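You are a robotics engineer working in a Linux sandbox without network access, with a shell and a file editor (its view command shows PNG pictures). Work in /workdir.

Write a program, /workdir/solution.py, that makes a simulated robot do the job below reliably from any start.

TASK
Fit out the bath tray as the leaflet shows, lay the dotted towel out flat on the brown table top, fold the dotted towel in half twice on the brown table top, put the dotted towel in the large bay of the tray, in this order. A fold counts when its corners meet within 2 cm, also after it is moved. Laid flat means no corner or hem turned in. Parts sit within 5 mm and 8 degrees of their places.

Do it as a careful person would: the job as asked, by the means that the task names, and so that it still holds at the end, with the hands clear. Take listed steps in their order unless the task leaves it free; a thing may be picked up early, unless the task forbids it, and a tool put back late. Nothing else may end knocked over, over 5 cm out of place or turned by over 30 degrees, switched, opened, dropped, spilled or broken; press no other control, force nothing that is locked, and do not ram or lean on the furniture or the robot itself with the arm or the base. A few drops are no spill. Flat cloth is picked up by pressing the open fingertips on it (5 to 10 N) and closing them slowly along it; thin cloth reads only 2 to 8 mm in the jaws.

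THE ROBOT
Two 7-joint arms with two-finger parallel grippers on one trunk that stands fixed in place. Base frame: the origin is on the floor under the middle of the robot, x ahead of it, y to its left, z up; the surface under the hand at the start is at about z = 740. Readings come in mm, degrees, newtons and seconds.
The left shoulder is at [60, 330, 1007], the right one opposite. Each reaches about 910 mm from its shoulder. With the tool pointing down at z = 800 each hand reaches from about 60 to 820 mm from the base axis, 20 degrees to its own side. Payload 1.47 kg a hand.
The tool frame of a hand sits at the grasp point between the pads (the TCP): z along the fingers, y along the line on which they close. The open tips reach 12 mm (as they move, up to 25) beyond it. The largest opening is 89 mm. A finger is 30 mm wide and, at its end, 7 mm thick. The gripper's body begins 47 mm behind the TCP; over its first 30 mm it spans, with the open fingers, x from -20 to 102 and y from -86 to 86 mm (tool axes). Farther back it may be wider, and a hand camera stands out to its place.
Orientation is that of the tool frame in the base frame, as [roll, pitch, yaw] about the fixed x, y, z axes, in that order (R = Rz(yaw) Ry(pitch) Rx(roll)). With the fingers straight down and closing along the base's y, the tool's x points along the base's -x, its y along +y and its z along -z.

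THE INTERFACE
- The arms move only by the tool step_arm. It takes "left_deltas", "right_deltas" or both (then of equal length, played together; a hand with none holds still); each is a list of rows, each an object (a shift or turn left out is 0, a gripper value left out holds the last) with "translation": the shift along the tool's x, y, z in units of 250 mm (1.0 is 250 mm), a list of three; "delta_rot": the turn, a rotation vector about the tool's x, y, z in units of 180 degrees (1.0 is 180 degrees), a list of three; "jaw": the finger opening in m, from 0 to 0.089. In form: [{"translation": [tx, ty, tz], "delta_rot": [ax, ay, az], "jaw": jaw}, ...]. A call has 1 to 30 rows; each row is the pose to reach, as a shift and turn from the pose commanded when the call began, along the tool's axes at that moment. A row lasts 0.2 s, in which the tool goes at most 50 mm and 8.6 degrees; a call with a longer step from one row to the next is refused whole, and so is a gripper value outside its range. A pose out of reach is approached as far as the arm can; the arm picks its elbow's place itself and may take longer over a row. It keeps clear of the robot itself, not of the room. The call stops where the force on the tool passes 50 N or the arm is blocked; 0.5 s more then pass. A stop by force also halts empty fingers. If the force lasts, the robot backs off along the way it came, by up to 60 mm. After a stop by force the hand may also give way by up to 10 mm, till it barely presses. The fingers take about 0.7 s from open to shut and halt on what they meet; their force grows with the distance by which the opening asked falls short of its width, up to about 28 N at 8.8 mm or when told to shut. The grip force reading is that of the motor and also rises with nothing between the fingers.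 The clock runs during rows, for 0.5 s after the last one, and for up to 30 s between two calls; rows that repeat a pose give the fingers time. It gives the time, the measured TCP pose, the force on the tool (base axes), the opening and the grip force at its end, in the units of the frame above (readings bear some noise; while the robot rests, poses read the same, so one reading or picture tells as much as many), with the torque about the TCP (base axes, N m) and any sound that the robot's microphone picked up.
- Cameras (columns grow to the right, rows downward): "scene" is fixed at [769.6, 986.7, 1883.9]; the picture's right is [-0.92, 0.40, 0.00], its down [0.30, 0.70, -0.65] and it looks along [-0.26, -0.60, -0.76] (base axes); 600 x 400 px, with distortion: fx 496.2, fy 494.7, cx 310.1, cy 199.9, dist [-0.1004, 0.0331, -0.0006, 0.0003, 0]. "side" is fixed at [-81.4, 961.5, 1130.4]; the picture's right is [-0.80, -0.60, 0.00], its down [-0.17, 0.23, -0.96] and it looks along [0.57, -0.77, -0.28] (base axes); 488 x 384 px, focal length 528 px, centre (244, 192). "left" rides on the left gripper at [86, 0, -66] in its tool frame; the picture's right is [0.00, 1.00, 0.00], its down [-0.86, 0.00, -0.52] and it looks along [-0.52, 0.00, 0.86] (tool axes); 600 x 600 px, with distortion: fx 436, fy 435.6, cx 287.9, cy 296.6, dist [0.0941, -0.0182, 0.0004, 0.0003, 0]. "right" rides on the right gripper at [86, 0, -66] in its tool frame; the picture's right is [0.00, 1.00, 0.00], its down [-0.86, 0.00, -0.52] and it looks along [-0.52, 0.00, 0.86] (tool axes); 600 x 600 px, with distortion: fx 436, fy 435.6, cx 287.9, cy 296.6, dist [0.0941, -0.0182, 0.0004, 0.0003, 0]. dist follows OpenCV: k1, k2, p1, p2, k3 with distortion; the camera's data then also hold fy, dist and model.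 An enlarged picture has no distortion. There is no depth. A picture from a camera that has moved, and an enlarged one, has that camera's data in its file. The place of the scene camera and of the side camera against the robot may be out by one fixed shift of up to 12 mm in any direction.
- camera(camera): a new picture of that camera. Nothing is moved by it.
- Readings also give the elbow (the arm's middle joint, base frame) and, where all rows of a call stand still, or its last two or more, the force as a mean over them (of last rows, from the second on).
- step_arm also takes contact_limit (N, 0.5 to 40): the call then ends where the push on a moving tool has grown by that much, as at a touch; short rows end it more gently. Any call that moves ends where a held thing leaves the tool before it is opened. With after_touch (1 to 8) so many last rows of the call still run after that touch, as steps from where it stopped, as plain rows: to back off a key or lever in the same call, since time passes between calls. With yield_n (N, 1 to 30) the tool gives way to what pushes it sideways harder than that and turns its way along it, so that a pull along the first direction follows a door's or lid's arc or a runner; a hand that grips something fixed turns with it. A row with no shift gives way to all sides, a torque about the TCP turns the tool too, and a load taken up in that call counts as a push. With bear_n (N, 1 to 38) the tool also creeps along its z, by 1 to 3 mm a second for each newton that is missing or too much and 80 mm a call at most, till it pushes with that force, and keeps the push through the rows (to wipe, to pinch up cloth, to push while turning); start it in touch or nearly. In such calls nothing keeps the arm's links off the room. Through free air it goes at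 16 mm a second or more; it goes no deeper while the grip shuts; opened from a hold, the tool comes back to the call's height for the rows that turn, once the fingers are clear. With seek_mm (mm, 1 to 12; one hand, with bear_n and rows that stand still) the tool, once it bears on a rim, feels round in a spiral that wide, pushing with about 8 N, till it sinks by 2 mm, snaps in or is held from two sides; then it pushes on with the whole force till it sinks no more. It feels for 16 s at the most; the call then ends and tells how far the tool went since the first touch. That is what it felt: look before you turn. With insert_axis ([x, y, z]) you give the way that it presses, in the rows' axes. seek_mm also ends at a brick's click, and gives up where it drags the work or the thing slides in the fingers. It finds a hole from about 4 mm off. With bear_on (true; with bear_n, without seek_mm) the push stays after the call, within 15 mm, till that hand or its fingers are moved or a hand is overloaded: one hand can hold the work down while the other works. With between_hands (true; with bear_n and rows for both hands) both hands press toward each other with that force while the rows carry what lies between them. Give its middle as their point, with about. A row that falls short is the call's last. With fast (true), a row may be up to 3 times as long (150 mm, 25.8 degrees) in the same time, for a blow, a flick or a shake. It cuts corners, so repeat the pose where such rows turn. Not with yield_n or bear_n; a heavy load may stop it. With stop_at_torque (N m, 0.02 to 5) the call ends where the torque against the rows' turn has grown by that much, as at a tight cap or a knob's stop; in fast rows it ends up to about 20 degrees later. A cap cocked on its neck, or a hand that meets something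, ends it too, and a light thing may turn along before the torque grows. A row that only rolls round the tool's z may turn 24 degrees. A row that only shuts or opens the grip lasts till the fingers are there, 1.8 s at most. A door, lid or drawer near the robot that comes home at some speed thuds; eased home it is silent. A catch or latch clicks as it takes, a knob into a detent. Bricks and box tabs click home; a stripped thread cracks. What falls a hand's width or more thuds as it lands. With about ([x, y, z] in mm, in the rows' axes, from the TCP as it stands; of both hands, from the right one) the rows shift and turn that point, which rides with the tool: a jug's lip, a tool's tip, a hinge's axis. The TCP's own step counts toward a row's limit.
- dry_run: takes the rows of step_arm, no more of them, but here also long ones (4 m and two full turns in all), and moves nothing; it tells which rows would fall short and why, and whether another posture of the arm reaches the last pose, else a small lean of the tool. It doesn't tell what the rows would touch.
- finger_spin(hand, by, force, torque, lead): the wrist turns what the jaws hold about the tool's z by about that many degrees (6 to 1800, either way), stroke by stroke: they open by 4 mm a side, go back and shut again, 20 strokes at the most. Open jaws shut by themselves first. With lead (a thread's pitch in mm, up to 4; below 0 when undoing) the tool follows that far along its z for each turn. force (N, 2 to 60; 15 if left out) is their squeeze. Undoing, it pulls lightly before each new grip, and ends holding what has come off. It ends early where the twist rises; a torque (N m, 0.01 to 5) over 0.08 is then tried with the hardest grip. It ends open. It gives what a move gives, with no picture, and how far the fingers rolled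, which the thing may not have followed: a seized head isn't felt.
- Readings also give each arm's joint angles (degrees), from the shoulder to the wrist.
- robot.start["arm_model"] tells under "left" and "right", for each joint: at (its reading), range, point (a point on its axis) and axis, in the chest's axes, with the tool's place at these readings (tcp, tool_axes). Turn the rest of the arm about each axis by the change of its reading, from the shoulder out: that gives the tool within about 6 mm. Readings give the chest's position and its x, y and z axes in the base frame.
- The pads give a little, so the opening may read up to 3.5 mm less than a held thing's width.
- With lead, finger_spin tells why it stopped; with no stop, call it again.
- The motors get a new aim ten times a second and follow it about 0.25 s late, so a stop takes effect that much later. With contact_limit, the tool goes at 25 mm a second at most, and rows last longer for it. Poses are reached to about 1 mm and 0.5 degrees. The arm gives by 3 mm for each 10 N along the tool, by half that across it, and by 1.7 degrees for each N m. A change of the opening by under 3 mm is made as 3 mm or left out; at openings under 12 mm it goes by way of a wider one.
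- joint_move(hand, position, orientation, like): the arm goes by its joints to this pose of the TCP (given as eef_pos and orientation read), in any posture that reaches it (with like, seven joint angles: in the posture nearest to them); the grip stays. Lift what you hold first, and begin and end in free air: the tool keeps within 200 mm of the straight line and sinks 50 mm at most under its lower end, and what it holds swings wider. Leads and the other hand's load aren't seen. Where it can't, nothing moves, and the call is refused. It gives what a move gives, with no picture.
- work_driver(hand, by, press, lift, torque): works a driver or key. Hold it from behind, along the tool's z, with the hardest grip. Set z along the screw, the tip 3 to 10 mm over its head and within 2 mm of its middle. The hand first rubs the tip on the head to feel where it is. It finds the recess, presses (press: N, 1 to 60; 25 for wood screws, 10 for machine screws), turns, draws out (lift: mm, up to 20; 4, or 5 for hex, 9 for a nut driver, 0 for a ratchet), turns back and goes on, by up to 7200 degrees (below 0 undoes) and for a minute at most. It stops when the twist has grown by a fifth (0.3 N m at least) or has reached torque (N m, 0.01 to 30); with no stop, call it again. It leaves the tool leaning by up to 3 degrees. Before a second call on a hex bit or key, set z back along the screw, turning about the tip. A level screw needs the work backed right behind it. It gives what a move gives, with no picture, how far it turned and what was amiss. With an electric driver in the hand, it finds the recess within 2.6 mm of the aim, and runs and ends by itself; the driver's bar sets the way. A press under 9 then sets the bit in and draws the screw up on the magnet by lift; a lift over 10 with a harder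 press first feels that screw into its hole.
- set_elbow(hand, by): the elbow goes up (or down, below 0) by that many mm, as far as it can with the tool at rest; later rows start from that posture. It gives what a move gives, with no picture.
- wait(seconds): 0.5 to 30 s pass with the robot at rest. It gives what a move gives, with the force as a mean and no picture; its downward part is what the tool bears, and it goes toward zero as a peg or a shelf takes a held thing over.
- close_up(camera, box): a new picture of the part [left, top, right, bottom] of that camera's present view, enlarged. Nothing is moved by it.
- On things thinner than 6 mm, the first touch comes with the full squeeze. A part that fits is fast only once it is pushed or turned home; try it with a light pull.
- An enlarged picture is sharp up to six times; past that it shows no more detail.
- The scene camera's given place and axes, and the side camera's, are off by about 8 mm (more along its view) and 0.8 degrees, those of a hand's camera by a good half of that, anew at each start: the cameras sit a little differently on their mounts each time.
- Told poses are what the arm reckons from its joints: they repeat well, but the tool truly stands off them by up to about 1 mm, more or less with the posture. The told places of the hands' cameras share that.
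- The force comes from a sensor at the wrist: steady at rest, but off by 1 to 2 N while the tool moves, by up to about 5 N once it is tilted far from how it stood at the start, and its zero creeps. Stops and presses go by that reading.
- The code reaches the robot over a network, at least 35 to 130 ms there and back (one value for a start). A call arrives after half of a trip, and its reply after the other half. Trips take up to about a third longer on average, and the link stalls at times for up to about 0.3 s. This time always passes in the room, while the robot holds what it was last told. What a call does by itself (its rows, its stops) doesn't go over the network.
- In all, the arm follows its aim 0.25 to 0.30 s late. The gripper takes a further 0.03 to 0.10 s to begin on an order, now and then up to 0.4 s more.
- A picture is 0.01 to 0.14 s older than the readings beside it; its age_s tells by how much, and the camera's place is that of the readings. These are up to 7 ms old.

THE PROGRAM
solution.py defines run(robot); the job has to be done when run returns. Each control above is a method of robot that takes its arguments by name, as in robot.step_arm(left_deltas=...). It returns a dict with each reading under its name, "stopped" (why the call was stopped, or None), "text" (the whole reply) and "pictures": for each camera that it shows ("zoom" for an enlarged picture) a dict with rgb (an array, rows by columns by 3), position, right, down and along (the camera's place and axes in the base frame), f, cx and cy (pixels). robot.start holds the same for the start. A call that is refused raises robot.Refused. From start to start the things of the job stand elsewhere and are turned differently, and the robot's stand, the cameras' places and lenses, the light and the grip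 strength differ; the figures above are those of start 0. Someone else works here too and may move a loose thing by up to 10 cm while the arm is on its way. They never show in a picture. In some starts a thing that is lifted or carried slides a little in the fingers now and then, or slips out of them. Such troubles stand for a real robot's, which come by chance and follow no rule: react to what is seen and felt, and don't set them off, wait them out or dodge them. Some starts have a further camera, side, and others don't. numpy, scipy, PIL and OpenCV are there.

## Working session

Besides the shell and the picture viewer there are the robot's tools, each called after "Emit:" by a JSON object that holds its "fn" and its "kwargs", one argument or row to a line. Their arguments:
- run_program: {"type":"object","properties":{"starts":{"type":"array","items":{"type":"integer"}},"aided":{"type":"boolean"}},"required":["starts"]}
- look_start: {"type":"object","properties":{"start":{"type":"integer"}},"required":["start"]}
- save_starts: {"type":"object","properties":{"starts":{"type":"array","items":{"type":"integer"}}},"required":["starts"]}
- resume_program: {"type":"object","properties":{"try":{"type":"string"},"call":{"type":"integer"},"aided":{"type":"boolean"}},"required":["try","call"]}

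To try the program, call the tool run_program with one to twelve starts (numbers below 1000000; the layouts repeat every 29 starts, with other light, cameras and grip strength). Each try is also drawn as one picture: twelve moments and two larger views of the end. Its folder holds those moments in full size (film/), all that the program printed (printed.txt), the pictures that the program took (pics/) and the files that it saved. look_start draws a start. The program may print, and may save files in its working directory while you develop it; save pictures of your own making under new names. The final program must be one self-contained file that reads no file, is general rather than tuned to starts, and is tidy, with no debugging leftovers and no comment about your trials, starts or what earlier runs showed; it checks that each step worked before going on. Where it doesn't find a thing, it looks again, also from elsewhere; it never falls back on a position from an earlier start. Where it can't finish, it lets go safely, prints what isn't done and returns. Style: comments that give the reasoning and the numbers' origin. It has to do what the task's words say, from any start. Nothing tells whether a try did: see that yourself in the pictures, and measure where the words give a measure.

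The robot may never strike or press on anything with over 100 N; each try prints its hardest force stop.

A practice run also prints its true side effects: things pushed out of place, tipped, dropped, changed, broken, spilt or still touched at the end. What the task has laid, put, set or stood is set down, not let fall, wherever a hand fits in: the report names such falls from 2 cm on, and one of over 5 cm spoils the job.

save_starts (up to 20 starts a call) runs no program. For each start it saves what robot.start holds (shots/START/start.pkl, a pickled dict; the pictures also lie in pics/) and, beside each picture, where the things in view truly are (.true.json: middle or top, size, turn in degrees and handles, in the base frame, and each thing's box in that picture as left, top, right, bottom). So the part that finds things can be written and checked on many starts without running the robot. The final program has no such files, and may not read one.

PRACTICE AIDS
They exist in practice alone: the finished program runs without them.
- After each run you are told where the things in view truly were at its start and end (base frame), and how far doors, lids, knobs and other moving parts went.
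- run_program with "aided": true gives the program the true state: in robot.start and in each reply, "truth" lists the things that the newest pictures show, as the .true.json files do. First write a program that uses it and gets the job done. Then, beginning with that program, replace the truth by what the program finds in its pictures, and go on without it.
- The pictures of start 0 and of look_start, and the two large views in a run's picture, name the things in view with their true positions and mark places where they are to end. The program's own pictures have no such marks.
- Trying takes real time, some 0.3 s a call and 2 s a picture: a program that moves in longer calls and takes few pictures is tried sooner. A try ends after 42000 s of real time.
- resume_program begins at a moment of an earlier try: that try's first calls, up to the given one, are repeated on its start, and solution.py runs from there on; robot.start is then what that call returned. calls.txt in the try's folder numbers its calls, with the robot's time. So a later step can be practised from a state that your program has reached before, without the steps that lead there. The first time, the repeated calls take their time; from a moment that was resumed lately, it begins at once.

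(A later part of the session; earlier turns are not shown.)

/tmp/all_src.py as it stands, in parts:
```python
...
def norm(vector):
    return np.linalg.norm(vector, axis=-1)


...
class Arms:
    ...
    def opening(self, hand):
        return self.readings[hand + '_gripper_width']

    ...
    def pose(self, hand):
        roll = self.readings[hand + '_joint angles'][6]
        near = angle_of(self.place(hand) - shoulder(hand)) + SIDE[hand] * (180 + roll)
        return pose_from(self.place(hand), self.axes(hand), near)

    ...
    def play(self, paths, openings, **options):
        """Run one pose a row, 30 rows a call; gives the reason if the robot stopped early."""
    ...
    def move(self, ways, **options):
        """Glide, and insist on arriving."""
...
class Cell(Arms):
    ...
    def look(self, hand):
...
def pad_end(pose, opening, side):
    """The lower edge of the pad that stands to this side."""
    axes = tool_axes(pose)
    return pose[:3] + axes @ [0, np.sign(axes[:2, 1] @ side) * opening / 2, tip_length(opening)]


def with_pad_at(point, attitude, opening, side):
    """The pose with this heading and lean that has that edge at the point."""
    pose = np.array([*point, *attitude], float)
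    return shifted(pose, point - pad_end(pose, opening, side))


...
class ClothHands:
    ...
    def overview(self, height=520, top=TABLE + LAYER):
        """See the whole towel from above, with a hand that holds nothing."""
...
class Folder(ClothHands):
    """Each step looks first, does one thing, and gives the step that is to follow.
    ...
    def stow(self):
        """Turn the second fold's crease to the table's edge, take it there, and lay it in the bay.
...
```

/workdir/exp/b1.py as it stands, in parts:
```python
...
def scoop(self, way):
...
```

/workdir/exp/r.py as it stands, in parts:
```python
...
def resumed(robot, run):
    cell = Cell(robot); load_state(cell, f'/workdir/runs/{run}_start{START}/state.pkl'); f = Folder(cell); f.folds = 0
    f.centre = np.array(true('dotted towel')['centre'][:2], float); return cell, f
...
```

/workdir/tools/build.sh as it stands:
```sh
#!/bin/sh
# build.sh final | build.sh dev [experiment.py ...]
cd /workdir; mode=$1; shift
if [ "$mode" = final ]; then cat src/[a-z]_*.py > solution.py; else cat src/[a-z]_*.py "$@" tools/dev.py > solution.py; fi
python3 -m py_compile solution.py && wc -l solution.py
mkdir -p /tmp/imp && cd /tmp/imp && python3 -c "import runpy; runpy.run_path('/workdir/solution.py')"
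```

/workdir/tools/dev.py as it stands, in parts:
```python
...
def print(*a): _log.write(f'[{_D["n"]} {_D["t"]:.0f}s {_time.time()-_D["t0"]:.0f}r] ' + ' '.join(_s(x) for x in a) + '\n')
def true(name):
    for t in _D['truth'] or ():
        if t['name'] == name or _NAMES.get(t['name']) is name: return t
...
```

```bash
cd /workdir && for s in 296 297 298 302 316 304 320; do echo "== $s"; awk '/> stow/{f=1} /> inspect/{f=0} f' runs/048_start$s/log.txt | grep -A22 "> take_by_faces" | grep -E "take_by|side \[|step_ r(16|2[0-9]|30|1[0-9]) |PEEK|look right" | sed -E 's/^\[([0-9]+) [^]]*\] +/\1 /; s/ q\[.*//' | cut -c1-150 | tail -n +1 | grep -v "w0.0\|w88" ; done
```

```text
== 296
396 > take_by_faces [<pt 364,43 a-45 s1.00 f1.0>] [right:S[<pt 314,-37 a2 s1.00 f1.0>,-1] l45 b26] 747.6
403 look right view87
403 side [311.8,38.6] [0.0,-4.6] [[511,50,741],[513,52,743],[518,44,744],[506,49,749]]
405 . step_ r16 [322.6,-40.6,761.9,-88.2,45.1,1.7] F[0.1,-1.5,0.1] w7.2 g2
406 PEEK held [[510,49,741],[512,51,743],[517,44,744],[505,48,749]] {right:[340,-40,740]}
407 . step_ r30 [392.7,-330.3,1070.8,-208.9,-0.2,0.0] F[0.0,-0.5,0.0] w4.6 g24
408 . step_ r30 [598.4,-480.8,801.6,-269.9,-24.7,-0.1] F[0.1,0.2,0.7] w4.2 g24
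== 297
416 > take_by_faces [<pt 418,45 a-45 s1.00 f1.0>] [right:S[<pt 365,-35 a2 s1.00 f1.0>,-1] l45 b26] 747.6
423 look right view89
423 side [362.0,41.0] [0.0,-4.3] [[562,48,741],[561,52,743],[568,45,748],[550,48,750]]
425 . step_ r16 [373.9,-38.9,763.4,-87.6,45.4,2.0] F[4.5,-2.3,2.1] w4.7 g27
426 look right view90
426 PEEK held [[561,48,741],[560,52,743],[566,45,748],[549,48,750]] {right:[391,-38,741]}
427 . step_ r30 [437.8,-313.1,1068.5,-217.0,-0.4,0.2] F[0.9,0.4,-1.2] w4.0 g25
428 . step_ r29 [645.1,-430.2,808.4,-270.0,-14.7,-0.5] F[-0.9,1.4,-1.3] w4.0 g24
== 298
381 > take_by_faces [<pt 422,70 a-45 s1.00 f1.0>] [right:S[<pt 365,-8 a2 s1.00 f1.0>,-1] l45 b26] 747.6
388 look right view82
388 side [363.2,73.6] [0.0,3.2] [[565,69,749],[572,76,745],[566,78,743],[565,78,742]]
390 . step_ r16 [374.4,-4.8,764.3,-88.0,45.8,1.7] F[1.2,0.4,4.1] w4.8 g28
391 look right view83
391 PEEK held [[562,68,749],[569,75,745],[563,77,743],[563,77,742]] {right:[392,-4,742]}
392 . step_ r30 [444.5,-220.6,1067.5,-209.3,-0.7,-0.2] F[0.1,0.1,-0.7] w4.1 g26
393 . step_ r30 [647.1,-329.3,808.9,-270.0,-15.0,0.1] F[-0.1,0.1,-0.3] w4.1 g26
== 302
330 > take_by_faces [<pt 412,72 a-45 s1.00 f1.0>] [right:S[<pt 362,-7 a2 s1.00 f1.0>,-1] l45 b26] 747.6
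337 look right view72
337 side [360.8,69.4] [0.0,-2.3] [[563,75,741],[560,78,742],[566,72,751],[557,68,761]]
339 . step_ r16 [371.9,-9.5,763.4,-88.5,45.4,1.3] F[0.7,-0.3,3.2] w5.1 g28
340 look right view73
340 PEEK held [[561,74,741],[558,78,742],[564,71,751],[555,68,761]] {right:[389,-9,741]}
341 . step_ r30 [442.2,-221.4,1068.1,-209.3,-0.6,-0.0] F[-0.4,-0.3,-0.6] w3.9 g26
342 . step_ r30 [647.8,-330.9,809.3,-270.3,-14.5,-0.0] F[-0.3,-0.5,0.2] w3.9 g25
== 316
356 > take_by_faces [<pt 314,82 a-45 s1.00 f1.0>] [right:S[<pt 261,1 a0 s1.00 f1.0>,-1] l45 b26] 747.6
363 look right view78
363 side [261.7,81.5] [0.0,-1.0] [[445,81,741],[447,84,742],[459,85,741],[470,79,742]]
365 . step_ r16 [269.2,0.7,762.2,-89.9,45.1,0.4] F[0.1,0.3,-0.3] w10.4 g26
366 look right view79
366 PEEK held [[445,81,741],[447,84,742],[459,85,741],[467,79,742]] {right:[286,1,740]}
367 . step_ r30 [336.7,-268.6,1069.7,-217.3,-0.3,-0.2] F[-0.6,0.5,-0.1] w2.4 g5
368 . step_ r29 [555.5,-380.4,795.2,-270.5,-34.9,0.4] F[-0.4,-0.2,0.3] w2.4 g5
743 > take_by_faces [<pt 324,47 a-45 s1.00 f1.0>] [right:S[<pt 262,-32 a2 s1.00 f1.0>,-1] l45 b26] 747.6
750 look right view137
750 side [261.7,44.5] [0.0,-2.0] [[457,52,741],[457,53,749],[469,44,747],[456,39,760]]
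752 . step_ r16 [271.6,-32.9,765.8,-88.7,46.0,1.3] F[1.7,-0.7,8.4] w4.1 g28
753 look right view138
753 PEEK held [[454,51,741],[454,52,749],[466,42,747],[452,38,761]] {right:[289,-32,744]}
754 . step_ r30 [343.8,-263.4,1064.9,-209.7,-1.0,-0.1] F[0.0,0.3,-0.5] w3.2 g27
755 . step_ r30 [555.2,-380.4,795.4,-270.2,-34.9,0.1] F[0.2,-0.5,0.1] w3.2 g27
== 304
382 > take_by_faces [<pt 316,49 a-45 s1.00 f1.0>] [right:S[<pt 265,-31 a2 s1.00 f1.0>,-1] l45 b26] 747.6
388 . step_ r30 [279.6,-29.8,849.5,-87.8,44.8,1.5] F[-1.6,0.5,0.2] w89.0 g0
389 look right view78
389 side [262.4,47.4] [0.0,-1.8] [[468,54,748],[455,57,754],[461,51,741],[464,50,742]]
390 . step_ r15 [313.2,-30.4,785.0,-88.5,45.1,1.4] F[-1.4,0.9,0.1] w89.0 g0
391 . step_ r16 [273.2,-32.7,762.3,-87.9,45.0,1.4] F[-1.3,0.6,0.4] w10.2 g21
392 look right view79
392 PEEK held [[468,54,748],[451,59,752],[461,51,741],[464,50,742]] {right:[290,-32,740]}
393 . step_ r30 [335.9,-277.3,1069.3,-217.0,0.1,-0.1] F[-0.8,0.0,0.0] w2.9 g4
394 . step_ r29 [552.3,-378.8,794.0,-270.1,-35.2,0.3] F[-0.2,0.1,0.0] w2.9 g4
== 320
352 > take_by_faces [<pt 368,77 a-45 s1.00 f1.0>] [right:S[<pt 313,-3 a2 s1.00 f1.0>,-1] l45 b26] 747.6
359 look right view74
359 side [311.7,76.6] [0.0,-0.3] [[514,74,741],[515,79,742],[516,73,745],[501,83,756]]
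361 . step_ r16 [321.3,-2.6,762.3,-88.2,44.9,1.4] F[0.9,-1.0,-0.1] w9.6 g29
362 look right view75
362 PEEK held [[513,74,741],[515,79,742],[516,73,746],[499,82,756]] {right:[338,-2,740]}
363 . step_ r30 [384.1,-233.0,1070.3,-217.0,0.2,0.1] F[0.6,-0.7,-0.9] w2.3 g8
364 . step_ r29 [599.5,-330.8,802.3,-270.2,-24.9,-0.2] F[0.5,-0.8,-0.3] w2.3 g8
```

```bash
cd /workdir && cat tools/mv.py | head -20; RUN=048 python3 tools/mv.py 4 400 316:78 316:79 304:78 304:79 298:82 298:83 296:87 296:88
```

```text
#!/usr/bin/env python3
"""mv.py cols w run:view ...  raw views from several runs, with true corners marked"""
exec(open('/workdir/tools/vload.py').read())
ims=[]
for a in sys.argv[3:]:
    r,n=a.split(':'); r=r if '_' in r else os.environ.get('RUN','047')+'_start'+r
    v=view_of(r,int(n)); im=v.rgb.astype(np.uint8).copy()
    t=v.raw.get('dotted towel')
    if t and not os.environ.get('NOMARK'):
        for k,p in enumerate(v.project(np.array(t['own_corners'],float))):
            if abs(p).max()<2000: cv2.circle(im,tuple(int(x) for x in p),7,[(255,0,0),(0,200,0),(255,0,255),(255,160,0)][k],2)
    cv2.putText(im,a,(5,22),0,.8,(0,255,0),2); ims.append(im)
tile(ims,int(sys.argv[1]),'/tmp/v/a.png',int(sys.argv[2]))
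```

View /tmp/v/a.png

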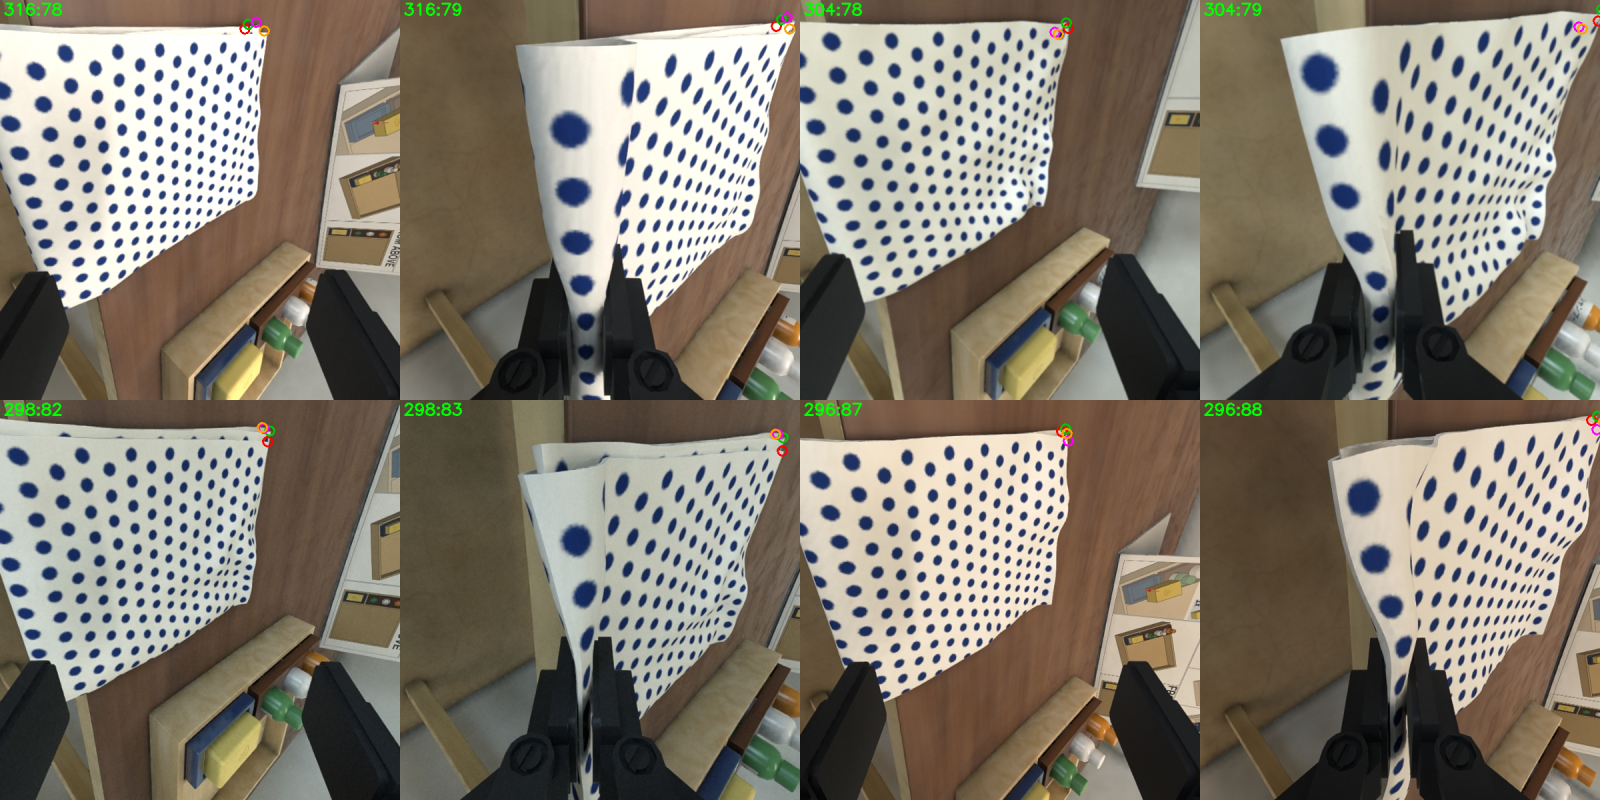

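```bash
cd /workdir
sed -n '/^\[37[0-9] \|^\[38[0-2] /p' runs/048_start304/log.txt | tail -8 | cut -c1-150; grep -n "" runs/048_start304/calls.txt | sed -n '378,386p' | cut -c1-120
cat > exp/w1.py <<'EOF'
def gaps(tag):
    c = np.array(true('dotted towel')['own_corners'], float); print('PEEK', tag, c.astype(int), 'gap', norm(c[:, None] - c).max(), 'xy', norm((c[:, None] - c)[..., :2]).max())
def regrip(f, aside, lean, deeper, wide=26):
    cell, hand = f.cell, 'right'; scoop = f.holds[hand]; inward = scoop.tip.inward; pose = cell.pose(hand)
    anchor = pad_end(pose, cell.opening(hand), -inward); new = anchor + [*(aside * np.array([-inward[1], inward[0]]) + deeper * inward), 0]
    att = [pose[3], *lean * inward]
    cell.play({hand: [with_pad_at(anchor, pose[3:], o, -inward) for o in (10, 18, wide, wide)]}, [18, wide, wide, wide])
    cell.move({hand: with_pad_at(new, att, wide, -inward)}, step=6)
    ops = [wide, *np.linspace(wide, 0, 5)[1:], 0, 0]
    cell.play({hand: [with_pad_at(new, att, o, -inward) for o in [wide, *ops[:-1]]]}, ops)
    cell.look(hand); print('PEEK regrip', aside, lean, deeper, 'w', cell.opening(hand)); gaps('after')
class Stop(Exception): pass
_tbf = Folder.take_by_faces
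def take_by_faces(self, *a):
    _tbf(self, *a); self.cell.look('right'); print('PEEK shut w', self.cell.opening('right'))
    for v in VARIANTS:
        if self.cell.opening('right') > 7.5: regrip(self, *v)
    if STOP: raise Stop
Folder.take_by_faces = take_by_faces
def run(robot):
    cell, f = resumed(robot, RUN); f.refolds = 0; cell.view_tray = lambda: None
    with contextlib.suppress(Stop):
        f.stow(); f.overview(400, 754); gaps('end')
RUN, LIMIT, PICS = '048', 900, 0
VARIANTS, STOP = [(0, 45, 0), (0, 22, 0), (12, 45, 0), (0, 55, -6), (-12, 10, 0)], False
EOF
sh tools/build.sh dev exp/r.py exp/w1.py
```

```text
[379 839s 1849r] TOP view76 area 0.261 [[524,55,748],[512,58,754],[516,52,741],[519,51,742]] open 0.26 top 761.0  frame [[320,-110],[316,49],[520,-107
[380 844s 1851r]   . step_ l14 [354.7,538.2,1023.8,266.5,-0.2,0.3] F[-0.1,0.0,-0.6] w88.3 g0 q[-27,-23,-7,130,-3,73,54]
[381 846s 1852r]   . step_ r6 [546.1,-290.3,978.9,-194.9,0.0,-0.2] F[-0.7,-0.4,0.4] w89.0 g0 q[7,3,-3,111,0,66,20]
[382 846s 1853r]   look right view77
[382 846s 1854r]   confirm view77 <tray [475.0,-349.0,761.0] y-0.0 t0.0 s1.48> shift [-0.0,1.2,-0.0] true[475.0,-350.0,761.0] y0.0 t0
[382 846s 1854r]   recheck True <tray [475.1,-350.2,761.0] y0.1 t0.0 s-1.00> true[475.0,-350.0,761.0] y0.0 t0
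[382 846s 1854r] > take_by_faces [<pt 316,49 a-45 s1.00 f1.0>] [right:S[<pt 265,-31 a2 s1.00 f1.0>,-1] l45 b26] 747.6
[382 846s 1854r] > slide {right:<pt 366,-29 a2 s1.00 f1.0>} {right:[[-56.1,0.0]]} 747.6 0
378:378 838.9 s step_arm
379:379 838.9 s camera
380:380 843.7 s step_arm
381:381 845.5 s step_arm
382:382 845.5 s camera
383:383 848.9 s step_arm
384:384 849.8 s step_arm
385:385 851.9 s step_arm
386:386 854.8 s step_arm
2981 solution.py
```

```bash
cd /workdir && ls && cat exp/w1.py && wc -l src/*.py solution.py && python3 -c "import ast;ast.parse(open('solution.py').read());print('ok')"
```

```text
__pycache__
exp
old
pics
runs
shots
solution.py
src
start0
tools
def gaps(tag):
    c = np.array(true('dotted towel')['own_corners'], float); print('PEEK', tag, c.astype(int), 'gap', norm(c[:, None] - c).max(), 'xy', norm((c[:, None] - c)[..., :2]).max())
def regrip(f, aside, lean, deeper, wide=26):
    cell, hand = f.cell, 'right'; scoop = f.holds[hand]; inward = scoop.tip.inward; pose = cell.pose(hand)
    anchor = pad_end(pose, cell.opening(hand), -inward); new = anchor + [*(aside * np.array([-inward[1], inward[0]]) + deeper * inward), 0]
    att = [pose[3], *lean * inward]
    cell.play({hand: [with_pad_at(anchor, pose[3:], o, -inward) for o in (10, 18, wide, wide)]}, [18, wide, wide, wide])
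    cell.move({hand: with_pad_at(new, att, wide, -inward)}, step=6)
    ops = [wide, *np.linspace(wide, 0, 5)[1:], 0, 0]
    cell.play({hand: [with_pad_at(new, att, o, -inward) for o in [wide, *ops[:-1]]]}, ops)
    cell.look(hand); print('PEEK regrip', aside, lean, deeper, 'w', cell.opening(hand)); gaps('after')
class Stop(Exception): pass
_tbf = Folder.take_by_faces
def take_by_faces(self, *a):
    _tbf(self, *a); self.cell.look('right'); print('PEEK shut w', self.cell.opening('right'))
    for v in VARIANTS:
        if self.cell.opening('right') > 7.5: regrip(self, *v)
    if STOP: raise Stop
Folder.take_by_faces = take_by_faces
def run(robot):
    cell, f = resumed(robot, RUN); f.refolds = 0; cell.view_tray = lambda: None
    with contextlib.suppress(Stop):
        f.stow(); f.overview(400, 754); gaps('end')
RUN, LIMIT, PICS = '048', 900, 0
VARIANTS, STOP = [(0, 45, 0), (0, 22, 0), (12, 45, 0), (0, 55, -6), (-12, 10, 0)], False
   238 src/a_rig.py
   165 src/b_models.py
   256 src/c_vision.py
   113 src/d_scene.py
   393 src/e_cell.py
   379 src/f_parts.py
   210 src/g_cloth.py
   455 src/h_towel.py
   569 src/i_fold.py
    17 src/z_run.py
  2981 solution.py
  5776 total
ok
```

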